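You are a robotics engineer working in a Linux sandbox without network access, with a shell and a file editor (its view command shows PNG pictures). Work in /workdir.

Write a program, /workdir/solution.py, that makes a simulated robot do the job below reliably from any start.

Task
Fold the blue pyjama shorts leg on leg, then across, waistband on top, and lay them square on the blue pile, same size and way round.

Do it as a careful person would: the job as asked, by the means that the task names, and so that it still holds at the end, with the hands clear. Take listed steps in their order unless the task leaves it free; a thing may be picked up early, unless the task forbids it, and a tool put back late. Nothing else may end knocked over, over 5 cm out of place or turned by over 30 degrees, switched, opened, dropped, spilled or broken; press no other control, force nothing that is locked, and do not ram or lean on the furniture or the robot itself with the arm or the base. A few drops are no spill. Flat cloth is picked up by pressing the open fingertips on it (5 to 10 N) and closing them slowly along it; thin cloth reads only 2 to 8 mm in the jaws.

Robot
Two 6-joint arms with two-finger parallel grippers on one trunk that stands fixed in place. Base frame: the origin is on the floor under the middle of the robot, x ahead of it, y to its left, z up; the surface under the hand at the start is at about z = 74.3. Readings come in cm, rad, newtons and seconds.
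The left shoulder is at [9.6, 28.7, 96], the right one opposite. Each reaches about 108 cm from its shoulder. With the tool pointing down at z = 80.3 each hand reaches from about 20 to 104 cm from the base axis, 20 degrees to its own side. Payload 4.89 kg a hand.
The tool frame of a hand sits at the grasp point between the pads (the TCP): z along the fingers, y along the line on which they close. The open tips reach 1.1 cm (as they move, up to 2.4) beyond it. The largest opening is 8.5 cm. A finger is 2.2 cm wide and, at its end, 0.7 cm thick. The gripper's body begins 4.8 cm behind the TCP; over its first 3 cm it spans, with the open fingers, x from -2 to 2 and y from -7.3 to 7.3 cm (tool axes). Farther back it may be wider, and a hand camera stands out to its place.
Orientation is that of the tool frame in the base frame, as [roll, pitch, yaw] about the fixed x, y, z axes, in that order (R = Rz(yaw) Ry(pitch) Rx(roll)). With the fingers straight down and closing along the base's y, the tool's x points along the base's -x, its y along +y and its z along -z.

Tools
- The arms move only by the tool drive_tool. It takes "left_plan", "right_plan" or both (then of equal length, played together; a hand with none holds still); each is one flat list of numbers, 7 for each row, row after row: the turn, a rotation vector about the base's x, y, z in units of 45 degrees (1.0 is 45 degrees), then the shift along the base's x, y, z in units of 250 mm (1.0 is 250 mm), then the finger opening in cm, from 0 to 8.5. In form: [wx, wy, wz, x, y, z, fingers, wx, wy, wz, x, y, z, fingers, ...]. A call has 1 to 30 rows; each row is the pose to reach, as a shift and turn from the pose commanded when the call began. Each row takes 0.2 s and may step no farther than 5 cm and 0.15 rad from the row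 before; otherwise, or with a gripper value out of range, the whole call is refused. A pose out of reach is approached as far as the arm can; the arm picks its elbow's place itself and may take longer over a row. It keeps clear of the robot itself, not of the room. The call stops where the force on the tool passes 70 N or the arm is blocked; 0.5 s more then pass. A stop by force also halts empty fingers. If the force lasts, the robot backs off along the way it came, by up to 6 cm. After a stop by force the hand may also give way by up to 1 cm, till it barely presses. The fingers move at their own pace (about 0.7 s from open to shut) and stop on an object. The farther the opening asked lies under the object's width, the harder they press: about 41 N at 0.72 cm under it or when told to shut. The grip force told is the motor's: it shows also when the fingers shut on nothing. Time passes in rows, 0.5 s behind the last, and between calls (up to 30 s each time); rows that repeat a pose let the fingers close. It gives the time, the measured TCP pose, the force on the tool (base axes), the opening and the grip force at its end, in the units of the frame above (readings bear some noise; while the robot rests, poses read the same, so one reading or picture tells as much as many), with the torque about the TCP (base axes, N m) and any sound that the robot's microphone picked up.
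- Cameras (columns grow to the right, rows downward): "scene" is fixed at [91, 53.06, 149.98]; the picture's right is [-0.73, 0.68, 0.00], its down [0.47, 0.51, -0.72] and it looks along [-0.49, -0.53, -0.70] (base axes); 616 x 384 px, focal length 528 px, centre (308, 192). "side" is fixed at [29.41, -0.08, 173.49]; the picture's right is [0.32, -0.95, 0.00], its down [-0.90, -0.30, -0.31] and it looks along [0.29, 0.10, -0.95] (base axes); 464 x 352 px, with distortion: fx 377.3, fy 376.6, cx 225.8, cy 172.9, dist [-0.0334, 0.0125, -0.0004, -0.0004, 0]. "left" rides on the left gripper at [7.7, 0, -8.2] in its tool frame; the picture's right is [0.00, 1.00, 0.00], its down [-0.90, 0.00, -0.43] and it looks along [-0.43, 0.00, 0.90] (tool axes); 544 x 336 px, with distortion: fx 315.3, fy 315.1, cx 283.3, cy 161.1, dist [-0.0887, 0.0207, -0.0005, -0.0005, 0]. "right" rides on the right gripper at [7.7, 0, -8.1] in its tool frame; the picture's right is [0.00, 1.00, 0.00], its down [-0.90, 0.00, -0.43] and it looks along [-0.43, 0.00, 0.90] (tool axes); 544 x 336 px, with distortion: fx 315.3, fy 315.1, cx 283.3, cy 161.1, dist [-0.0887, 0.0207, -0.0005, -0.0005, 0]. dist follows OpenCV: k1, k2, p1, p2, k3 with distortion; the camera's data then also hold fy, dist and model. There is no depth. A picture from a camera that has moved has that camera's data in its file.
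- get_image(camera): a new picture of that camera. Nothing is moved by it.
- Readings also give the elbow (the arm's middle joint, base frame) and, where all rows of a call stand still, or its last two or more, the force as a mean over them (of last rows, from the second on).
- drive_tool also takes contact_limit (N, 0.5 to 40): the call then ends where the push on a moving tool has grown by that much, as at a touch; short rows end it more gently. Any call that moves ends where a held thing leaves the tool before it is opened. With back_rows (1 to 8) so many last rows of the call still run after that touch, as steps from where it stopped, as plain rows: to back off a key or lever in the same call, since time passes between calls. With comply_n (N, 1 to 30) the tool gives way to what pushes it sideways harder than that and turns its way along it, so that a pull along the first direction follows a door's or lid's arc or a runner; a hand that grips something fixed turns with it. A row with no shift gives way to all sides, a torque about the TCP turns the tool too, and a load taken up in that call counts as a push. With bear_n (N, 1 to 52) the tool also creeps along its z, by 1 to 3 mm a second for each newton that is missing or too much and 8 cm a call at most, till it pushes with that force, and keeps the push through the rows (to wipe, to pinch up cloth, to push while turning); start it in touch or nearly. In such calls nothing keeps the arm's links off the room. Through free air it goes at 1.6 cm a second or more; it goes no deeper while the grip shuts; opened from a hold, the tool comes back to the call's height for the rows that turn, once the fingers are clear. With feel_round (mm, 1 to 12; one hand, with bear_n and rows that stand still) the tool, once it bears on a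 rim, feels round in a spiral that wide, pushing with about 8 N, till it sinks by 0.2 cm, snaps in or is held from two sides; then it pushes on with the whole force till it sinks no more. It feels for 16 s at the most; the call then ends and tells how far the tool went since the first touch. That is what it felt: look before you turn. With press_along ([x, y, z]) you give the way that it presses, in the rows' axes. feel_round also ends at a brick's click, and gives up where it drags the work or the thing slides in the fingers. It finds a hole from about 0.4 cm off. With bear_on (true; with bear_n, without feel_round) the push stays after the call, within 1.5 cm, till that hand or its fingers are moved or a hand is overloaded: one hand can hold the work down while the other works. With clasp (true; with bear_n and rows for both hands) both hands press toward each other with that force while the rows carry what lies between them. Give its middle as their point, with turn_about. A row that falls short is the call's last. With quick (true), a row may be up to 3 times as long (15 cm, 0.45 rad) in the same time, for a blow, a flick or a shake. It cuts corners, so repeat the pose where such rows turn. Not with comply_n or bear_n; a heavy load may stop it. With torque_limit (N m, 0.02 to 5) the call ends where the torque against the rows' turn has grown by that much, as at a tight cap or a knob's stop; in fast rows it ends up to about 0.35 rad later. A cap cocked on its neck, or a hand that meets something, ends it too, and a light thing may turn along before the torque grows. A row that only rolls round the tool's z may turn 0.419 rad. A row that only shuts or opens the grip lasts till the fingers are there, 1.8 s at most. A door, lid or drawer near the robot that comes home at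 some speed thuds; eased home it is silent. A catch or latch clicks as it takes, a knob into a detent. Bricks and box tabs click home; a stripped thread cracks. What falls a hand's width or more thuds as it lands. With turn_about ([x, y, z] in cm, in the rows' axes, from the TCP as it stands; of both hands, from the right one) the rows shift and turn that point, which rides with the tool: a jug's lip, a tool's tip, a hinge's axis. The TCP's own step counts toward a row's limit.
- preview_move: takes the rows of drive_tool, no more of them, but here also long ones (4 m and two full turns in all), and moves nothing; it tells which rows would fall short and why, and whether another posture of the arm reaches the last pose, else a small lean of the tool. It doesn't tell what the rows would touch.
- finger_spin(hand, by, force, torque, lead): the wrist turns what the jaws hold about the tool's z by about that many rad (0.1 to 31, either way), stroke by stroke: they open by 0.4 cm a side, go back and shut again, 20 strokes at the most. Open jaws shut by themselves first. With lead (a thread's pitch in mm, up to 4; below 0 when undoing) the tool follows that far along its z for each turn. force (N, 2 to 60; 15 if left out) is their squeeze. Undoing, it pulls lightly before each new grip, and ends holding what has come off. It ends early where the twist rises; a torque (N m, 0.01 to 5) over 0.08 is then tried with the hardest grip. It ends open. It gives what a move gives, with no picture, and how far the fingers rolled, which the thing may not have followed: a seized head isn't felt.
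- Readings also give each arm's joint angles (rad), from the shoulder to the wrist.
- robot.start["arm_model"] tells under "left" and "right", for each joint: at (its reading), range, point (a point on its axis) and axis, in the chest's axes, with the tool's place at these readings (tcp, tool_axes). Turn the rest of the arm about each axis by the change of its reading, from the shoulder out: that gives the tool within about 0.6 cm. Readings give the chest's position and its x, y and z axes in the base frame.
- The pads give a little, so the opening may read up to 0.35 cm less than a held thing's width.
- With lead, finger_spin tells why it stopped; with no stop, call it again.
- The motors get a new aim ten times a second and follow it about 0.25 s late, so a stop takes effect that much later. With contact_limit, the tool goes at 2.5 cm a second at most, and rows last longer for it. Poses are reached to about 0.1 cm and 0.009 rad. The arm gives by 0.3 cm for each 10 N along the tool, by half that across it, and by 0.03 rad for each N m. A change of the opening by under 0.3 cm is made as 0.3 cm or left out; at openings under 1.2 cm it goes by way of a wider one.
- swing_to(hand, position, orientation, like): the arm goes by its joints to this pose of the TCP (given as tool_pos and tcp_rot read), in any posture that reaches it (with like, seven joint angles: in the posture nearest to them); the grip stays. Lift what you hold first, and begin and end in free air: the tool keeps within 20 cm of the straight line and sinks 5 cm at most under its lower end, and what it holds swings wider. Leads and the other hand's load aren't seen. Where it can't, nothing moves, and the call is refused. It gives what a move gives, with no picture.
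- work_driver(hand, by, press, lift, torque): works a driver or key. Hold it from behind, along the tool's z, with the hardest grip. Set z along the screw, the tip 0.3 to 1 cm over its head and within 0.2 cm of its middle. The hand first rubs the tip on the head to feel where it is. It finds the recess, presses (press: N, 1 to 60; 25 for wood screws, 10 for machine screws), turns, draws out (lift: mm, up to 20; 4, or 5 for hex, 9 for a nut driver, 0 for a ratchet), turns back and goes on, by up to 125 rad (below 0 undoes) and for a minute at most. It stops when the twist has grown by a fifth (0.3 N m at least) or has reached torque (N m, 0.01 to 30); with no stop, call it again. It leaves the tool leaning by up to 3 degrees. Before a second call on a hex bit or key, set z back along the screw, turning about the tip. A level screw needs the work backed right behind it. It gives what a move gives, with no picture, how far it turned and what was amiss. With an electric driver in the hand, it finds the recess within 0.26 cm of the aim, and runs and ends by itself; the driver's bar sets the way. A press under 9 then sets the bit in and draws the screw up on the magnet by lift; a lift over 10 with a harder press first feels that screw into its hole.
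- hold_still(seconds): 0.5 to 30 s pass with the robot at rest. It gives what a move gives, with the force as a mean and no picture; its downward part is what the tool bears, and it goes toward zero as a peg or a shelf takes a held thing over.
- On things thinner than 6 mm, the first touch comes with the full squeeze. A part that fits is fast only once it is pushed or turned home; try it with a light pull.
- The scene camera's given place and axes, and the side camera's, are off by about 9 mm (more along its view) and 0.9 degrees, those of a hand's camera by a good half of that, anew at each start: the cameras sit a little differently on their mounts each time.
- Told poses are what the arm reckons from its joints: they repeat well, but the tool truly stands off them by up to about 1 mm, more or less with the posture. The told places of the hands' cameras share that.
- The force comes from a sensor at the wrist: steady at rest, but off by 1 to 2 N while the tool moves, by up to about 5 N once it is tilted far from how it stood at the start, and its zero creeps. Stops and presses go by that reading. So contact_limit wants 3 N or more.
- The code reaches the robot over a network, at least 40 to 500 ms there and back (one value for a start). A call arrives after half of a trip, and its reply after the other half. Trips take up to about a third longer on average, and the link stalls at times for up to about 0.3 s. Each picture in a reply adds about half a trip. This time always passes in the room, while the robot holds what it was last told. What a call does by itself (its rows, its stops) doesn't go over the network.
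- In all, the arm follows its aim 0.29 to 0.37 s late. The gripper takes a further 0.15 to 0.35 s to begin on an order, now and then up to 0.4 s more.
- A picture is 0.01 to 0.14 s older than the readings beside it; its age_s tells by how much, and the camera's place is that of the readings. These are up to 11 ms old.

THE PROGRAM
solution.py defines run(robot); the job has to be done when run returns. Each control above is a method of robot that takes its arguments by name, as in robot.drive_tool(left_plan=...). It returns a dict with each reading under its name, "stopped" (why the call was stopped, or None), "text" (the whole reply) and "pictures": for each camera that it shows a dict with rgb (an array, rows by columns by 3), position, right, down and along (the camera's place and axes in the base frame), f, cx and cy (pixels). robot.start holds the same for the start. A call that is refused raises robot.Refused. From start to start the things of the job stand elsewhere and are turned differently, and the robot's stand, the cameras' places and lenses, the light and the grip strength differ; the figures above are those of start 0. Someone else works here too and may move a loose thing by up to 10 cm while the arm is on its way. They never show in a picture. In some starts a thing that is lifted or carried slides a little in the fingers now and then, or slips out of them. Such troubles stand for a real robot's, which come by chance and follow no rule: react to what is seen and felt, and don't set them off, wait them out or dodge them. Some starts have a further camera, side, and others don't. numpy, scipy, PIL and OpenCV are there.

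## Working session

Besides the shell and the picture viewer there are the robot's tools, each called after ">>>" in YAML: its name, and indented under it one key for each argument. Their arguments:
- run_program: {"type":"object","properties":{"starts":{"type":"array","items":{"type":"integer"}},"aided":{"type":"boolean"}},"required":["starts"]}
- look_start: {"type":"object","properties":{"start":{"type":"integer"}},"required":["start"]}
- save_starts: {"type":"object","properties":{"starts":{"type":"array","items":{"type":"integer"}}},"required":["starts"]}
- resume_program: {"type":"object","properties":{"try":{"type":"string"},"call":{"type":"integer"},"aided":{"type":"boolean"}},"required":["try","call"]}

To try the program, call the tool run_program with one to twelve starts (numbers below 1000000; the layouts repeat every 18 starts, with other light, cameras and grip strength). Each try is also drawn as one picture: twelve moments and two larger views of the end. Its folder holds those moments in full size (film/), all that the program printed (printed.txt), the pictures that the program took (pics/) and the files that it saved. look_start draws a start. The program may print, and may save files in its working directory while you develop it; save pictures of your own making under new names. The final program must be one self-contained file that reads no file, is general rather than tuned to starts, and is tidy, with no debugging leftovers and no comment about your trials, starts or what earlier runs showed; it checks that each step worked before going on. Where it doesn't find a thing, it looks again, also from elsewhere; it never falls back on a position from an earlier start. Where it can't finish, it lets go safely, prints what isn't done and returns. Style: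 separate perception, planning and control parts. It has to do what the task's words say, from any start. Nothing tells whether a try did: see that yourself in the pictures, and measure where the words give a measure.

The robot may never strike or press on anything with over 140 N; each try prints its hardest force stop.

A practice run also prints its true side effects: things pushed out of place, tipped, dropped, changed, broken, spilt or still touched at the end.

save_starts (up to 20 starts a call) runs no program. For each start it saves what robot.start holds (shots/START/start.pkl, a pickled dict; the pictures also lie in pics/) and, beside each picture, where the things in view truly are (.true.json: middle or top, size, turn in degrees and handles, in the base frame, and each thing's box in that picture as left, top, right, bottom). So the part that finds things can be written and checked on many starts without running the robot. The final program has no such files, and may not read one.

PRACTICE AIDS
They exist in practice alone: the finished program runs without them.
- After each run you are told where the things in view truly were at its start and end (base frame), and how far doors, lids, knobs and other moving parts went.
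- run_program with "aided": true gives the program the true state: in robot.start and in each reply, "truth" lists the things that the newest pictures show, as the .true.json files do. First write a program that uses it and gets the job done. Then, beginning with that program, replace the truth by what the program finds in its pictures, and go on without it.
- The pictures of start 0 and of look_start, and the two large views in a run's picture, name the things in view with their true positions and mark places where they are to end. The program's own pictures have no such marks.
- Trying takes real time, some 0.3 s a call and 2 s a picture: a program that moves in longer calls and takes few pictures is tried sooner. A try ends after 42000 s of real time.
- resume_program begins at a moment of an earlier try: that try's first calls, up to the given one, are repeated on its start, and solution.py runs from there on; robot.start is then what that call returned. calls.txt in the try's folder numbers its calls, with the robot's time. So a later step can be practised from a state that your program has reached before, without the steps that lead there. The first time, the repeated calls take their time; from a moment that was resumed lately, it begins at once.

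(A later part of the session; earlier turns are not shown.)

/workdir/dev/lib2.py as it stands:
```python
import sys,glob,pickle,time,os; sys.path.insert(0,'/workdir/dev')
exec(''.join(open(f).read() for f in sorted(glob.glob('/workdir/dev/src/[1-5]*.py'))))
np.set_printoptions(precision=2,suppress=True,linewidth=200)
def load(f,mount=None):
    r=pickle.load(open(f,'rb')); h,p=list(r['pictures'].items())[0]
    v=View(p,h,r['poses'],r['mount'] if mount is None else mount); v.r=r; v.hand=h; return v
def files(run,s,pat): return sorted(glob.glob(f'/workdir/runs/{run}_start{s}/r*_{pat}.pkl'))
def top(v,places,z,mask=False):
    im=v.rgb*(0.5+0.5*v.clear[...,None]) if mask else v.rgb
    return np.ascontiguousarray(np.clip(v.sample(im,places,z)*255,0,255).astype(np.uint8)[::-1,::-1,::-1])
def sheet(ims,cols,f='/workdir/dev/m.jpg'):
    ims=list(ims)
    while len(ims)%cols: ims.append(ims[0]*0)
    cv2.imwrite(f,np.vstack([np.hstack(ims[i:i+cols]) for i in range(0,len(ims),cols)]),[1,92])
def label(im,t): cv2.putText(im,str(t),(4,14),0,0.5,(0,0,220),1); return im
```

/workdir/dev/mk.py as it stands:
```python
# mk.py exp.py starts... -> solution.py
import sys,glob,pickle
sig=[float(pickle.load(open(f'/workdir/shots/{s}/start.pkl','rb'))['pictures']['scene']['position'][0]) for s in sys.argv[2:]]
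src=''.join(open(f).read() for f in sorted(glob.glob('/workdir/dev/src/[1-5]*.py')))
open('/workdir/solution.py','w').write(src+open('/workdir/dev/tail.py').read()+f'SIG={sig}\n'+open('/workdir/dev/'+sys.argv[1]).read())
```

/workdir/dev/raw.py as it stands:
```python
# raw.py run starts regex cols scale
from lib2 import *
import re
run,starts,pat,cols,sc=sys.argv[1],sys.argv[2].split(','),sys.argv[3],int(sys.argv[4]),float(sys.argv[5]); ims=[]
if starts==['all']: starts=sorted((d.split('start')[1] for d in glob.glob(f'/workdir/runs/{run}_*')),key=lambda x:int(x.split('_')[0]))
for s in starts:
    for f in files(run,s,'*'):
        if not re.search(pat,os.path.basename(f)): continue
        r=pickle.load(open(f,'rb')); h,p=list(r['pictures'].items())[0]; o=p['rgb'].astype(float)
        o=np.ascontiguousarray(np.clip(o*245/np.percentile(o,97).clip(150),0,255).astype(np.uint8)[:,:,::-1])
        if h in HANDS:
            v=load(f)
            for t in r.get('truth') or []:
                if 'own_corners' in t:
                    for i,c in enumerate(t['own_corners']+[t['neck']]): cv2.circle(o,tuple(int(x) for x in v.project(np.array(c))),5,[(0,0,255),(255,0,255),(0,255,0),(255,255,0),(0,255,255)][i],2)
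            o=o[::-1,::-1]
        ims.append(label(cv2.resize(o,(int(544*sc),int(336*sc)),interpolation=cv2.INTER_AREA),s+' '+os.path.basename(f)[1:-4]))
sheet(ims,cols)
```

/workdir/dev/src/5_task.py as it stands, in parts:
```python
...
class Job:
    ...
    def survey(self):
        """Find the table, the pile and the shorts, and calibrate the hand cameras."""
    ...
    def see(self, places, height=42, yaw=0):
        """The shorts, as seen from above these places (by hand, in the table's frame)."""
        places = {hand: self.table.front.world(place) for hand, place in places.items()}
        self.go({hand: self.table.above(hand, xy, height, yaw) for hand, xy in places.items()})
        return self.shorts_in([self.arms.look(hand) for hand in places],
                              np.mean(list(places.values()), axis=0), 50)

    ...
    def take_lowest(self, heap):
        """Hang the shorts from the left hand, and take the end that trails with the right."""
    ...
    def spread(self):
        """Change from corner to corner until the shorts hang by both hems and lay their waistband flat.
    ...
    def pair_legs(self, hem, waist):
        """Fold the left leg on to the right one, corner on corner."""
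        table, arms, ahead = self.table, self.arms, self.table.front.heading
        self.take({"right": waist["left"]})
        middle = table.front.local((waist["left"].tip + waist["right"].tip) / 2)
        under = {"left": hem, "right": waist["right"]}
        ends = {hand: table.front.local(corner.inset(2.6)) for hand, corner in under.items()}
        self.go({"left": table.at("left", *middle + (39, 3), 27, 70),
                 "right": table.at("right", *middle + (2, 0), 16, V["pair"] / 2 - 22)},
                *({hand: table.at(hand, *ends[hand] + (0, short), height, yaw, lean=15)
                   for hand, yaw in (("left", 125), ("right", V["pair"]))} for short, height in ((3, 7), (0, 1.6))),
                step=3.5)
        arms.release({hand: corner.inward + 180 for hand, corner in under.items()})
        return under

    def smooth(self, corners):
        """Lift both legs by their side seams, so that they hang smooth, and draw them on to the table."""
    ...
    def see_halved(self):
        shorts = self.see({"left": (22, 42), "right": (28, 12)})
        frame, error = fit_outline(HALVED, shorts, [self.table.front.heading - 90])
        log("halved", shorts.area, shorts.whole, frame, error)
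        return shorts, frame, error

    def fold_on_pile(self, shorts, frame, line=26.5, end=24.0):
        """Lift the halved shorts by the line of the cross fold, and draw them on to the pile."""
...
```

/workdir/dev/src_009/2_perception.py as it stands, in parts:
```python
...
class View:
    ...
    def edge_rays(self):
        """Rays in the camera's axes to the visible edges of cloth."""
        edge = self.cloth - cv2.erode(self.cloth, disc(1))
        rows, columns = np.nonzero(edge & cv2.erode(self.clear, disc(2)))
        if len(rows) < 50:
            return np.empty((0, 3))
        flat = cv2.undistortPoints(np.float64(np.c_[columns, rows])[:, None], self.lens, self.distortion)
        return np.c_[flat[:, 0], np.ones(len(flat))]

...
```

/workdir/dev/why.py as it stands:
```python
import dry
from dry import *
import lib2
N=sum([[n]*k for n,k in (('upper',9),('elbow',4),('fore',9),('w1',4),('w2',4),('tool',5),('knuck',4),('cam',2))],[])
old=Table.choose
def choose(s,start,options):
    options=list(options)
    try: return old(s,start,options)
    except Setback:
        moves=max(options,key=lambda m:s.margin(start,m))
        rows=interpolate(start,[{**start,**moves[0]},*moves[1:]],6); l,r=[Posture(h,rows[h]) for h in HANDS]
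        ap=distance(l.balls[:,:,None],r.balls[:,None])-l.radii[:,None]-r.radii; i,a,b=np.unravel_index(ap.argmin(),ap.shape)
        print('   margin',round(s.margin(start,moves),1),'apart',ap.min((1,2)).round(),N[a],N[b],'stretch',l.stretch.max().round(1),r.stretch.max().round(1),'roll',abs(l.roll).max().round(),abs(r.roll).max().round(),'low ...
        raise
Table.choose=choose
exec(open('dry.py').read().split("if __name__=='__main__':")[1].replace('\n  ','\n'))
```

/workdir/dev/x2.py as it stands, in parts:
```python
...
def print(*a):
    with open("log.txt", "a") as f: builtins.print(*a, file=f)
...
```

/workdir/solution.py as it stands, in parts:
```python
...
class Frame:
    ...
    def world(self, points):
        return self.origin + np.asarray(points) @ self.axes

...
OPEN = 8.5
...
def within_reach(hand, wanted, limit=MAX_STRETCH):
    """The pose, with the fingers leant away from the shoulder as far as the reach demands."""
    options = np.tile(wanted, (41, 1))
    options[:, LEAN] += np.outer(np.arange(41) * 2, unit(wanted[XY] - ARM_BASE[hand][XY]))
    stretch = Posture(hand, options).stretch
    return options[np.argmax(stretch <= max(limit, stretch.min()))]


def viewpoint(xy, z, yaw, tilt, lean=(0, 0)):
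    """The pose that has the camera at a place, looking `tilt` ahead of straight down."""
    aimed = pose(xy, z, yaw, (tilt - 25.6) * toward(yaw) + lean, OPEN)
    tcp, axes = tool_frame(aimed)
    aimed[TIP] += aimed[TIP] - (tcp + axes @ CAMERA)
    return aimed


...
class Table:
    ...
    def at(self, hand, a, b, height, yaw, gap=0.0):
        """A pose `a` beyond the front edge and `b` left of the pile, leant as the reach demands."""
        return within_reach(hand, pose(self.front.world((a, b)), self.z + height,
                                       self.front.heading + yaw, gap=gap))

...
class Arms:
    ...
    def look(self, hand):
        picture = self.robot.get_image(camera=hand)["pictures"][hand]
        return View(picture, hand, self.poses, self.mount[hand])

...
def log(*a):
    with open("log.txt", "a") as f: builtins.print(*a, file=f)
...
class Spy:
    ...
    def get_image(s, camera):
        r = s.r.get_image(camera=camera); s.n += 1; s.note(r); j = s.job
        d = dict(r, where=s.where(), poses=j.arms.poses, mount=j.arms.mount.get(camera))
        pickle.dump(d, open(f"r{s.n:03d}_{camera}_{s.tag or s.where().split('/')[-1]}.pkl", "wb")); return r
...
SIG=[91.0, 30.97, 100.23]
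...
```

```bash
cd /workdir/dev && sed -i 's/\*middle + (39, 3), 27, 70)/*middle + (39, 3), 27, 70, lean=15)/; s/16, V\["pair"\] \/ 2 - 22)/15, V["pair"] \/ 2 - 22, lean=30)/' src/5_task.py && cat > e8.py <<'EOF'
V = {}
def go(spy):
    j = spy.job = Job(spy); arms = j.arms
    k = int(np.argmin(abs(np.array(SIG) - spy.start["pictures"]["scene"]["position"][0])))
    V.update(put=(0, 150)[k % 2], pair=(-100, 45)[k // 2 % 2], double=[(3, 6, 6), (3, 8.5, 8), (4, 7, 12)][k % 3],
             cross=[(1, 6, 6), (1.5, 8.5, 6), (1, 8.5, 14), (2.2, 6, 14)][k // 3], spot=[(4, 6), (8, 9), (0, 0)][k // 4])
    log("variant", k, V)
    def tag(t): spy.tag = t
    old = arms.tighten
    def tighten(*a): old(*a); spy.get_image("scene")
    arms.tighten = tighten
    tag("survey"); heap = j.survey(); log(j.table.z, j.table.front, j.table.depth, len(j.table.plants), j.table.plants.mean(0), j.pile)
    tag("lowest"); j.take_lowest(heap)
    tag("spread"); r = j.spread()
    tag("pair"); c = j.pair_legs(*r)
    tag("paired"); j.go({"right": j.table.at("right", 12, -15, 25, 0, OPEN)}); j.see({"left": (22, 24)})
    tag("smooth"); j.smooth(c)
    tag("half"); s, f, e = j.see_halved()
    tag("cross"); j.fold_on_pile(s, f)
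    tag("end"); c = j.pile.world((-13.5, -15))
    for yaw in (90, -60):
        j.go({"left": j.table.at("left", 15, 35, 25, 0, OPEN), "right": within_reach("right", viewpoint(c, j.table.z + 40, yaw, 5))}); arms.look("right")
EOF
python why.py | grep -v " ok " ; python mk.py e8.py 0 2 4 6 7 12 13 14 16 17 1 15; tail -n 24 ../solution.py | head -3
```

```text
    log("real", time.time() - spy.t0)
SIG=[91.0, 84.01, 30.97, 89.23, 41.8, 97.87, 76.43, 89.79, 100.23, 110.55, 88.28, 22.35]
V = {}
```

>>> run_program:
  starts: [0,2,4,6,7,12,13,14,16,17,1,15]
  aided: true

```text
start 0: the program ran to its end; ended at 82 s after 55 calls; force stops 0; side effects: pyjama shorts is still touched; picture: runs/010_start0/film.png
truly, at the start (base frame, cm): blue pyjama shorts middle [48.9, 14.0, 76.9], its own corners (two of the hem, then the upper outer ends) [[50.7, 21.9, 74.4], [53.6, 4.5, 74.4], [48.3, 15.0, 76.4], [51.1, 16.3, 77.1]], the middle of its top edge [52.1, 21.6, 76.7], 21% lying open; folded pyjama shorts middle [54.9, -26.2, 76.7], turned -105.0 degrees; folded pyjama shorts middle [53.5, -25.0, 75.1], turned -107.0 degrees; snake plant middle [91.6, 62.7, 99.3], turned -82.0 degrees
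truly, at the end (base frame, cm): blue pyjama shorts middle [62.6, 37.4, 84.2], its own corners (two of the hem, then the upper outer ends) [[39.8, 40.8, 74.4], [62.5, 5.1, 94.2], [63.8, 44.7, 76.3], [69.5, 48.5, 76.9]], the middle of its top edge [71.7, 46.1, 88.4], 36% lying open; snake plant middle [91.6, 62.7, 99.3], turned -82.0 degrees; folded pyjama shorts middle [54.9, -26.2, 76.7], turned -105.0 degrees; folded pyjama shorts middle [53.5, -25.0, 75.1], turned -107.0 degrees
Setback('the arms have no room for the next move')

start 2: the program ran to its end; ended at 95 s after 50 calls; force stops 0; side effects: pyjama shorts is still touched; picture: runs/010_start2/film.png
truly, at the start (base frame, cm): blue pyjama shorts middle [44.9, -0.8, 75.9], its own corners (two of the hem, then the upper outer ends) [[47.2, 7.0, 73.5], [49.1, -10.6, 73.5], [44.4, 0.2, 75.4], [47.3, 1.4, 76.1]], the middle of its top edge [48.5, 6.6, 75.8], 21% lying open; folded pyjama shorts middle [58.6, -39.9, 75.7], turned -78.0 degrees; folded pyjama shorts middle [57.0, -39.7, 74.1], turned -80.0 degrees
truly, at the end (base frame, cm): blue pyjama shorts middle [39.8, 28.1, 78.5], its own corners (two of the hem, then the upper outer ends) [[40.9, 11.2, 73.5], [46.0, 0.9, 73.9], [41.6, 29.4, 74.9], [45.6, 41.5, 74.4]], the middle of its top edge [38.9, 42.4, 83.4], 35% lying open; folded pyjama shorts middle [57.0, -39.7, 74.1], turned -80.0 degrees; folded pyjama shorts middle [58.6, -39.9, 75.7], turned -78.0 degrees
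Setback('there is no cloth in the right hand')

start 4: the program ran to its end; ended at 197 s after 114 calls; force stops 0; side effects: pyjama shorts is still touched; picture: runs/010_start4/film.png
truly, at the start (base frame, cm): blue pyjama shorts middle [72.8, 13.1, 76.6], its own corners (two of the hem, then the upper outer ends) [[75.2, 20.8, 74.1], [76.9, 3.3, 74.1], [72.3, 14.1, 76.1], [75.2, 15.3, 76.8]], the middle of its top edge [76.5, 20.5, 76.4], 21% lying open; folded pyjama shorts middle [81.9, -30.1, 76.4], turned -74.0 degrees
truly, at the end (base frame, cm): blue pyjama shorts middle [91.5, 10.1, 80.3], its own corners (two of the hem, then the upper outer ends) [[87.7, 32.4, 96.6], [75.1, -1.2, 74.3], [101.8, 0.6, 74.1], [82.8, 11.4, 76.6]], the middle of its top edge [92.3, -4.9, 75.2], 25% lying open; folded pyjama shorts middle [81.9, -30.1, 76.4], turned -74.0 degrees; folded pyjama shorts middle [79.8, -29.6, 74.8], turned -77.0 degrees
Setback('the right hand fell short (None)')

start 6: the program ran to its end; ended at 95 s after 61 calls; force stops 0; side effects: pyjama shorts is still touched; picture: runs/010_start6/film.png
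truly, at the start (base frame, cm): blue pyjama shorts middle [67.6, -5.0, 75.7], its own corners (two of the hem, then the upper outer ends) [[71.8, 1.9, 73.2], [69.1, -15.5, 73.2], [67.3, -3.8, 75.1], [70.5, -3.5, 75.8]], the middle of its top edge [73.0, 1.2, 75.5], 21% lying open; folded pyjama shorts middle [74.6, -47.4, 75.5], turned -77.0 degrees; folded pyjama shorts middle [72.6, -47.0, 73.8], turned -80.0 degrees
truly, at the end (base frame, cm): blue pyjama shorts middle [71.7, 12.5, 76.6], its own corners (two of the hem, then the upper outer ends) [[46.1, 19.6, 73.2], [72.4, -18.6, 94.7], [76.1, 17.4, 76.2], [69.5, 26.7, 74.3]], the middle of its top edge [63.8, 24.2, 73.7], 51% lying open; folded pyjama shorts middle [74.6, -47.4, 75.5], turned -77.0 degrees; folded pyjama shorts middle [72.6, -47.0, 73.8], turned -80.0 degrees
ValueError('zero-size array to reduction operation maximum which has no identity')

start 7: the program ran to its end; ended at 65 s after 40 calls; force stops 0; side effects: none; picture: runs/010_start7/film.png
truly, at the start (base frame, cm): blue pyjama shorts middle [48.3, 8.0, 77.1], its own corners (two of the hem, then the upper outer ends) [[50.1, 15.9, 74.6], [53.0, -1.5, 74.6], [47.6, 9.1, 76.6], [50.5, 10.4, 77.3]], the middle of its top edge [51.4, 15.6, 76.9], 21% lying open; folded pyjama shorts middle [45.2, -29.6, 76.9], turned -98.0 degrees; folded pyjama shorts middle [43.2, -29.2, 75.2], turned -101.0 degrees
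truly, at the end (base frame, cm): blue pyjama shorts middle [48.3, 8.0, 77.1], its own corners (two of the hem, then the upper outer ends) [[50.1, 15.9, 74.6], [53.0, -1.5, 74.6], [47.6, 9.1, 76.6], [50.5, 10.4, 77.3]], the middle of its top edge [51.4, 15.6, 76.9], 21% lying open; folded pyjama shorts middle [45.2, -29.6, 76.9], turned -98.0 degrees; folded pyjama shorts middle [43.2, -29.2, 75.2], turned -101.0 degrees
Setback('there is no cloth in the left hand')

start 12: the program ran to its end; ended at 59 s after 40 calls; force stops 0; side effects: pyjama shorts is still touched; picture: runs/010_start12/film.png
truly, at the start (base frame, cm): blue pyjama shorts middle [72.2, 4.9, 76.2], its own corners (two of the hem, then the upper outer ends) [[76.2, 11.9, 73.7], [73.9, -5.6, 73.7], [71.9, 6.0, 75.7], [75.0, 6.4, 76.4]], the middle of its top edge [77.4, 11.2, 76.0], 21% lying open; folded pyjama shorts middle [81.1, -31.4, 76.0], turned -84.0 degrees; folded pyjama shorts middle [79.2, -31.8, 74.4], turned -87.0 degrees
truly, at the end (base frame, cm): blue pyjama shorts middle [72.1, 5.4, 76.1], its own corners (two of the hem, then the upper outer ends) [[76.0, 12.8, 73.7], [73.9, -5.6, 73.8], [71.9, 6.3, 75.5], [75.0, 7.3, 76.1]], the middle of its top edge [76.9, 12.2, 74.7], 21% lying open; folded pyjama shorts middle [81.1, -31.4, 76.0], turned -84.0 degrees; folded pyjama shorts middle [79.2, -31.8, 74.4], turned -87.0 degrees
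Setback('there is no cloth in the left hand')

start 13: the program ran to its end; ended at 52 s after 40 calls; force stops 0; side effects: none; picture: runs/010_start13/film.png
truly, at the start (base frame, cm): blue pyjama shorts middle [43.0, 5.4, 75.8], its own corners (two of the hem, then the upper outer ends) [[45.9, 13.0, 73.3], [46.4, -4.6, 73.3], [42.6, 6.5, 75.3], [45.6, 7.4, 76.0]], the middle of its top edge [47.2, 12.5, 75.6], 21% lying open; folded pyjama shorts middle [49.0, -33.8, 75.6], turned -83.0 degrees; folded pyjama shorts middle [47.2, -33.7, 73.9], turned -86.0 degrees
truly, at the end (base frame, cm): blue pyjama shorts middle [43.0, 5.4, 75.8], its own corners (two of the hem, then the upper outer ends) [[45.9, 13.0, 73.3], [46.4, -4.6, 73.3], [42.6, 6.5, 75.3], [45.6, 7.4, 76.0]], the middle of its top edge [47.2, 12.5, 75.6], 21% lying open; folded pyjama shorts middle [49.0, -33.8, 75.6], turned -83.0 degrees; folded pyjama shorts middle [47.2, -33.7, 73.9], turned -86.0 degrees
Setback('there is no cloth in the left hand')

start 14: the program ran to its end; ended at 53 s after 40 calls; force stops 0; side effects: pyjama shorts is still touched; picture: runs/010_start14/film.png
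truly, at the start (base frame, cm): blue pyjama shorts middle [53.2, 1.9, 76.6], its own corners (two of the hem, then the upper outer ends) [[55.8, 9.6, 74.1], [57.0, -8.0, 74.2], [52.7, 3.0, 76.1], [55.7, 4.0, 76.8]], the middle of its top edge [57.1, 9.2, 76.5], 21% lying open; folded pyjama shorts middle [63.7, -37.6, 76.4], turned -60.0 degrees; folded pyjama shorts middle [61.0, -37.2, 74.8], turned -63.0 degrees
truly, at the end (base frame, cm): blue pyjama shorts middle [53.3, 2.2, 76.6], its own corners (two of the hem, then the upper outer ends) [[55.8, 10.3, 74.1], [57.0, -8.0, 74.2], [53.0, 3.2, 76.0], [55.7, 4.6, 76.6]], the middle of its top edge [57.1, 9.8, 76.4], 21% lying open; folded pyjama shorts middle [63.7, -37.6, 76.4], turned -60.0 degrees; folded pyjama shorts middle [61.0, -37.2, 74.8], turned -63.0 degrees
Setback('there is no cloth in the left hand')

start 16: the program ran to its end; ended at 83 s after 44 calls; force stops 0; side effects: pyjama shorts is still touched; picture: runs/010_start16/film.png
truly, at the start (base frame, cm): blue pyjama shorts middle [60.5, 29.6, 76.2], its own corners (two of the hem, then the upper outer ends) [[63.9, 36.9, 73.7], [63.2, 19.3, 73.7], [60.1, 30.7, 75.7], [63.2, 31.4, 76.4]], the middle of its top edge [65.2, 36.3, 76.0], 21% lying open; folded pyjama shorts middle [70.8, -6.0, 76.0], turned -104.0 degrees; folded pyjama shorts middle [69.5, -4.8, 74.3], turned -106.0 degrees
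truly, at the end (base frame, cm): blue pyjama shorts middle [61.3, 65.5, 78.4], its own corners (two of the hem, then the upper outer ends) [[56.9, 47.5, 74.8], [61.8, 42.8, 75.1], [59.0, 62.0, 74.1], [61.6, 65.4, 73.7]], the middle of its top edge [71.2, 71.0, 76.7], 27% lying open; snake plant middle [102.9, 83.7, 98.6], turned -80.0 degrees
Setback('the arms have no room for the next move')

start 17: the program ran to its end; ended at 322 s after 180 calls; force stops 0; side effects: pyjama shorts is still touched; picture: runs/010_start17/film.png
truly, at the start (base frame, cm): blue pyjama shorts middle [74.1, 1.3, 76.8], its own corners (two of the hem, then the upper outer ends) [[78.1, 8.3, 74.3], [75.7, -9.2, 74.3], [73.8, 2.4, 76.2], [76.9, 2.9, 76.9]], the middle of its top edge [79.3, 7.6, 76.6], 21% lying open; folded pyjama shorts middle [80.2, -40.3, 76.6], turned -98.0 degrees; folded pyjama shorts middle [78.2, -39.8, 74.9], turned -101.0 degrees
truly, at the end (base frame, cm): blue pyjama shorts middle [84.7, 7.4, 79.6], its own corners (two of the hem, then the upper outer ends) [[83.8, -18.7, 93.6], [77.9, 18.6, 74.5], [91.0, 32.4, 75.5], [71.9, 12.2, 74.9]], the middle of its top edge [86.1, 21.5, 77.9], 29% lying open; folded pyjama shorts middle [80.2, -40.3, 76.6], turned -98.0 degrees; folded pyjama shorts middle [78.2, -39.8, 74.9], turned -101.0 degrees
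Setback('the shorts would not spread')

start 1: the program ran to its end; ended at 102 s after 55 calls; force stops 0; side effects: pyjama shorts is still touched; picture: runs/010_start1/film.png
truly, at the start (base frame, cm): blue pyjama shorts middle [50.6, 8.8, 77.1], its own corners (two of the hem, then the upper outer ends) [[52.7, 16.6, 74.6], [55.0, -0.9, 74.6], [50.0, 9.8, 76.6], [52.9, 11.0, 77.3]], the middle of its top edge [54.0, 16.2, 76.9], 21% lying open; folded pyjama shorts middle [59.5, -31.2, 76.9], turned -112.0 degrees; folded pyjama shorts middle [58.8, -29.5, 75.2], turned -115.0 degrees
truly, at the end (base frame, cm): blue pyjama shorts middle [63.8, 33.1, 83.3], its own corners (two of the hem, then the upper outer ends) [[47.6, 39.9, 74.6], [62.5, 1.2, 94.1], [61.0, 36.6, 74.6], [58.0, 44.3, 74.7]], the middle of its top edge [73.4, 38.4, 77.4], 24% lying open; folded pyjama shorts middle [59.5, -31.2, 76.9], turned -112.0 degrees; folded pyjama shorts middle [58.8, -29.5, 75.2], turned -115.0 degrees
Setback('the arms have no room for the next move')

start 15: the program ran to its end; ended at 161 s after 96 calls; force stops 0; side effects: pyjama shorts is still touched; picture: runs/010_start15/film.png
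truly, at the start (base frame, cm): blue pyjama shorts middle [56.0, 6.6, 76.9], its own corners (two of the hem, then the upper outer ends) [[60.3, 13.4, 74.5], [57.4, -3.9, 74.5], [55.8, 7.7, 76.4], [58.9, 8.1, 77.1]], the middle of its top edge [61.5, 12.7, 76.8], 21% lying open; folded pyjama shorts middle [64.6, -38.2, 76.7], turned -74.0 degrees; folded pyjama shorts middle [62.6, -37.9, 75.1], turned -76.0 degrees
truly, at the end (base frame, cm): blue pyjama shorts middle [69.0, 12.9, 78.1], its own corners (two of the hem, then the upper outer ends) [[65.5, 42.0, 92.6], [48.5, -1.2, 75.4], [79.0, -9.5, 76.7], [59.8, 10.0, 76.6]], the middle of its top edge [73.8, -2.5, 74.7], 38% lying open; snake plant middle [95.8, 60.0, 99.3], turned -77.0 degrees
Setback('the arms have no room for the next move')
```

```bash
cd /workdir/dev; cat > lg.py <<'EOF'
# lg.py run [starts] : compact digest of each log
import sys,glob,re
for d in sorted(glob.glob(f'/workdir/runs/{sys.argv[1]}_*'),key=lambda d:int(d.split('start')[1].split('_')[0])):
    s=d.split('start')[1]
    if sys.argv[2:] and s not in sys.argv[2:]: continue
    out=[]; L=open(d+'/log.txt').read().split('\n'); t=0
    for l in L:
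        if m:=re.match(r'\d+ t=(\d+)',l): t=m.group(1)
        if l.startswith('variant'): out.append('v'+l.split()[1])
        elif re.search(r'pinch n=1 ',l): out.append(l.split()[0]+':'+','.join(h+w+'/'+g for h,w,g in re.findall(r'\| (\w) .*? w([-\d.]+) g(\d+)',l)))
        elif l.startswith(('span','seam')): out.append('%s%.0f'%(l[:4],float(l.split()[1])))
        elif l.startswith('laid'): out.append('wd%.0f'%float(l.split()[2]))
        elif l.startswith('#'): out.append(l)
        elif re.match(r'  File.*, in (?!run|go|choose)',l): out.append('<'+l.split()[-1])
        elif 'Setback:' in l or 'Error' in l: out.append(l.split(':',1)[-1][:40])
    print(s,f't={t}',*out)
EOF
python lg.py 010; python raw.py 010 0,1,2,6,15,16 'lowest|spread' 7 0.5
```

```text
0 t=82 v0 40:l0.28/41 50:r0.37/41 span40 <spread <put_down  the arms have no room for the next move
1 t=102 v10 40:l0.51/11 50:r0.19/91 span39 <spread <put_down  the arms have no room for the next move
2 t=95 v1 40:l0.36/72 50:r0.0/58 <take_lowest <take <pinch <check_grips  there is no cloth in the right hand
4 t=197 v2 40:l0.31/33 50:r0.21/94 span41 wd0 67:l0.31/94 span63 wd36 83:r0.29/95 span62 wd50 107:l0.65/72,r0.36/94 span33 <spread <put_down <move  the right hand fell short (None)
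6 t=94 v3 40:l0.17/83 50:r0.23/84 span45 <spread <corner <_amax  zero-size array to reduction operation 
7 t=65 v4 40:l0.0/49 <take_lowest <pinch <check_grips  there is no cloth in the left hand
12 t=59 v5 40:l0.0/69 <take_lowest <pinch <check_grips  there is no cloth in the left hand
13 t=52 v6 40:l0.0/43 <take_lowest <pinch <check_grips  there is no cloth in the left hand
14 t=53 v7 40:l0.0/25 <take_lowest <pinch <check_grips  there is no cloth in the left hand
15 t=161 v11 40:l0.36/55 50:r0.32/24 span38 wd39 67:l0.23/55 span63 wd33 83:r0.43/55 span58 wd35 <pair_legs <take <plan <plan_grasps  the arms have no room for the next move
16 t=82 v8 40:l0.4/8 <take_lowest <take <plan <plan_grasps  the arms have no room for the next move
17 t=322 v9 40:l0.4/15 50:r0.36/11 span38 wd34 67:l0.6/37 span57 wd30 85:r0.56/8 span53 wd29 110:l0.24/75,r0.36/75 span46 wd28 128:r0.36/75 span47 wd32 145:l0.68/10 span37 wd28 163:r0.48/76 span49 wd28 180:l0.32/75 <spread  the shorts would not spread
```

View /workdir/dev/m.jpg

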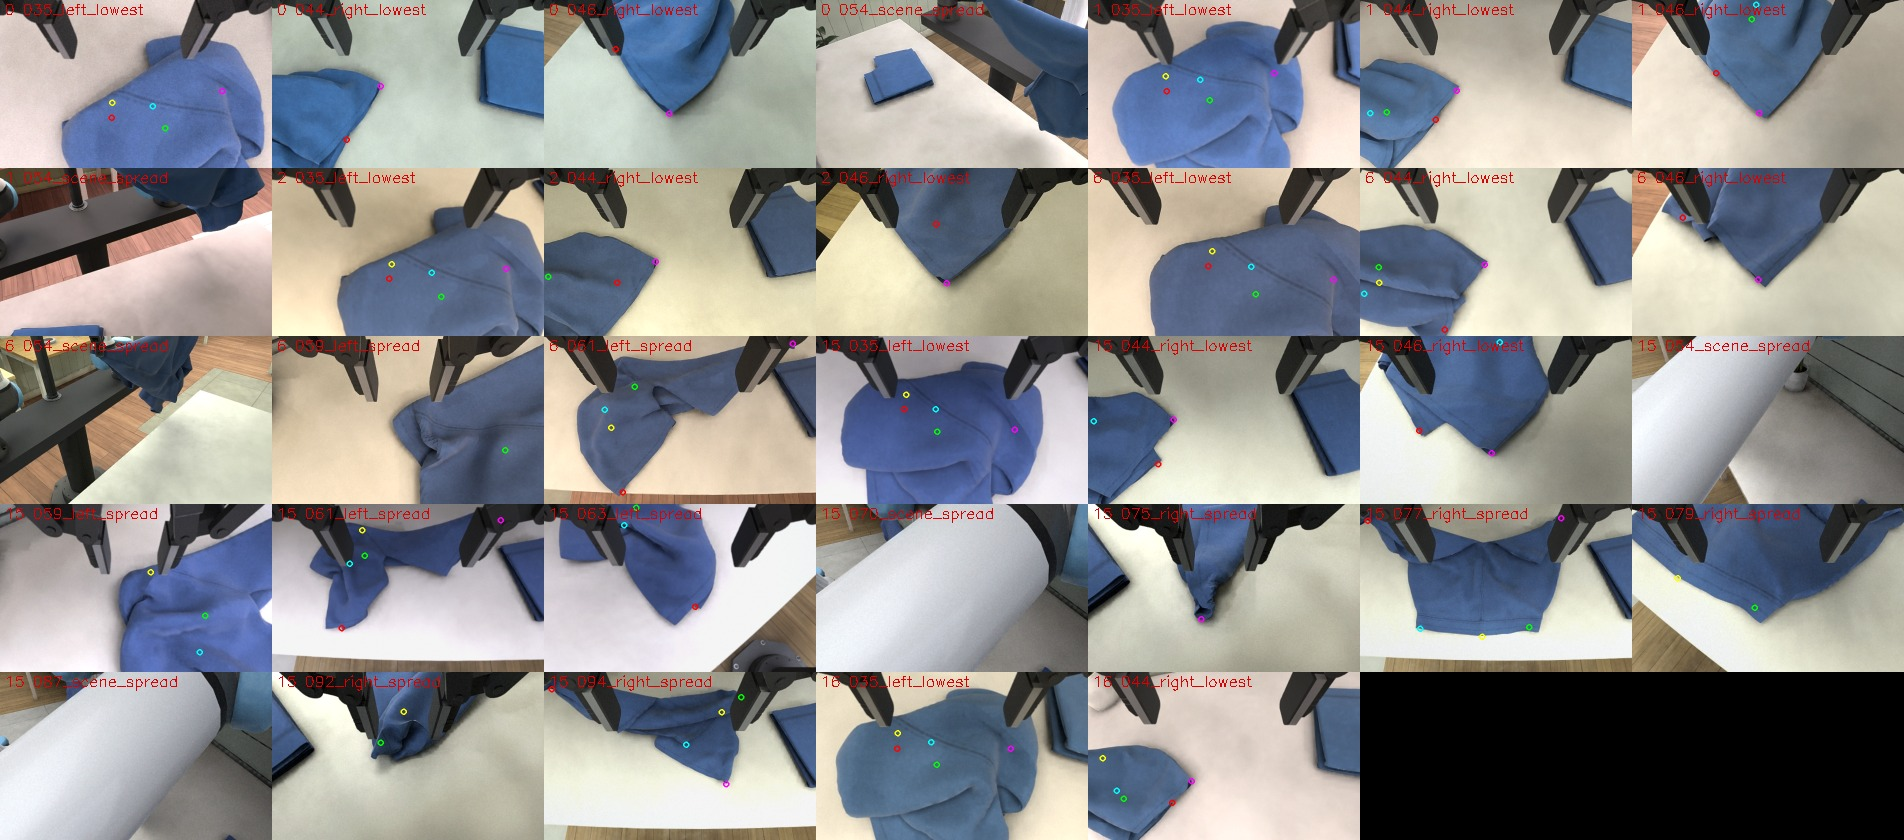

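```bash
cd /workdir/dev && python raw.py 010 4,17 '(left|right)_(spread)|04._right' 7 0.5; sed -n '/^45 /,/^50 /p' ../runs/010_start2/log.txt | cut -c1-220; grep -A12 -e '--- 49' ../runs/010_start2/text.txt | grep "right_tcp_rot"; grep laid ../runs/010_start15/log.txt | sed 's/np.float64//g' | cut -c1-330
```

```text
45 t=86 lowest:take_lowest/take/move n=15 | r [45.85  3.94 86.69] F[-0.7 -0.3  0.1] w8.52 g0.0 
take {'right': Corner(tip=array([45.86,  1.94]), inward=np.float64(107.01316423184016), angle=111.40846016432675)}
47 t=88 lowest:take_lowest/take/pinch/move n=3 | r [45.25  3.98 77.52] F[-0.2  0.1  0. ] w5.04 g0.1 
48 t=90 lowest:take_lowest/take/pinch/touch/feel n=6 | r [45.29  4.   76.62] F[ 0.1  0.2 -0.1] w5.04 g0.0 STOP stopped in row 4 (right hand): the force on the tool changed by as muc
49 t=93 lowest:take_lowest/take/pinch n=6 | r [45.26  4.04 76.84] F[ 0.3 -0.2  0.3] w1.2 g0.1 
50 t=95 lowest:take_lowest/take/pinch n=1 | r [45.26  4.04 76.84] F[0.3 0.1 0. ] w0.0 g58.2 
right_tcp_rot: [3.136, 0.0, -1.276]
laid 38.02943640512382 38.556111456062034 {'left': Corner(tip=array([44.16, 34.54]), inward=(-38.51451478055833), angle=103.89634685038929), 'right': Corner(tip=array([61.95,  0.34]), inward=(19.122001504118543), angle=115.48282670747929)} Corner(tip=array([44.09, 34.26]), inward=(-35.47558278953784), angle=107.46141757564776) C
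laid 62.95293343145749 32.98442199557818 {'left': Corner(tip=array([44.75, 33.74]), inward=(-43.96606750746503), angle=122.86761606694321), 'right': Corner(tip=array([44.43,  0.75]), inward=(34.10771973136994), angle=118.02930579694961)} Corner(tip=array([43.14, 16.2 ]), inward=(0.9247051196153109), angle=180.6726913979196) Corn
laid 58.09632406726603 35.18338509935709 {'left': Corner(tip=array([65.77, 29.58]), inward=(-53.13997321285194), angle=118.02930579694961), 'right': Corner(tip=array([49.36, -1.54]), inward=(23.532762976372766), angle=105.80620616749204)} Corner(tip=array([49.36, -1.54]), inward=(23.532762976372766), angle=105.80620616749204) Co
```

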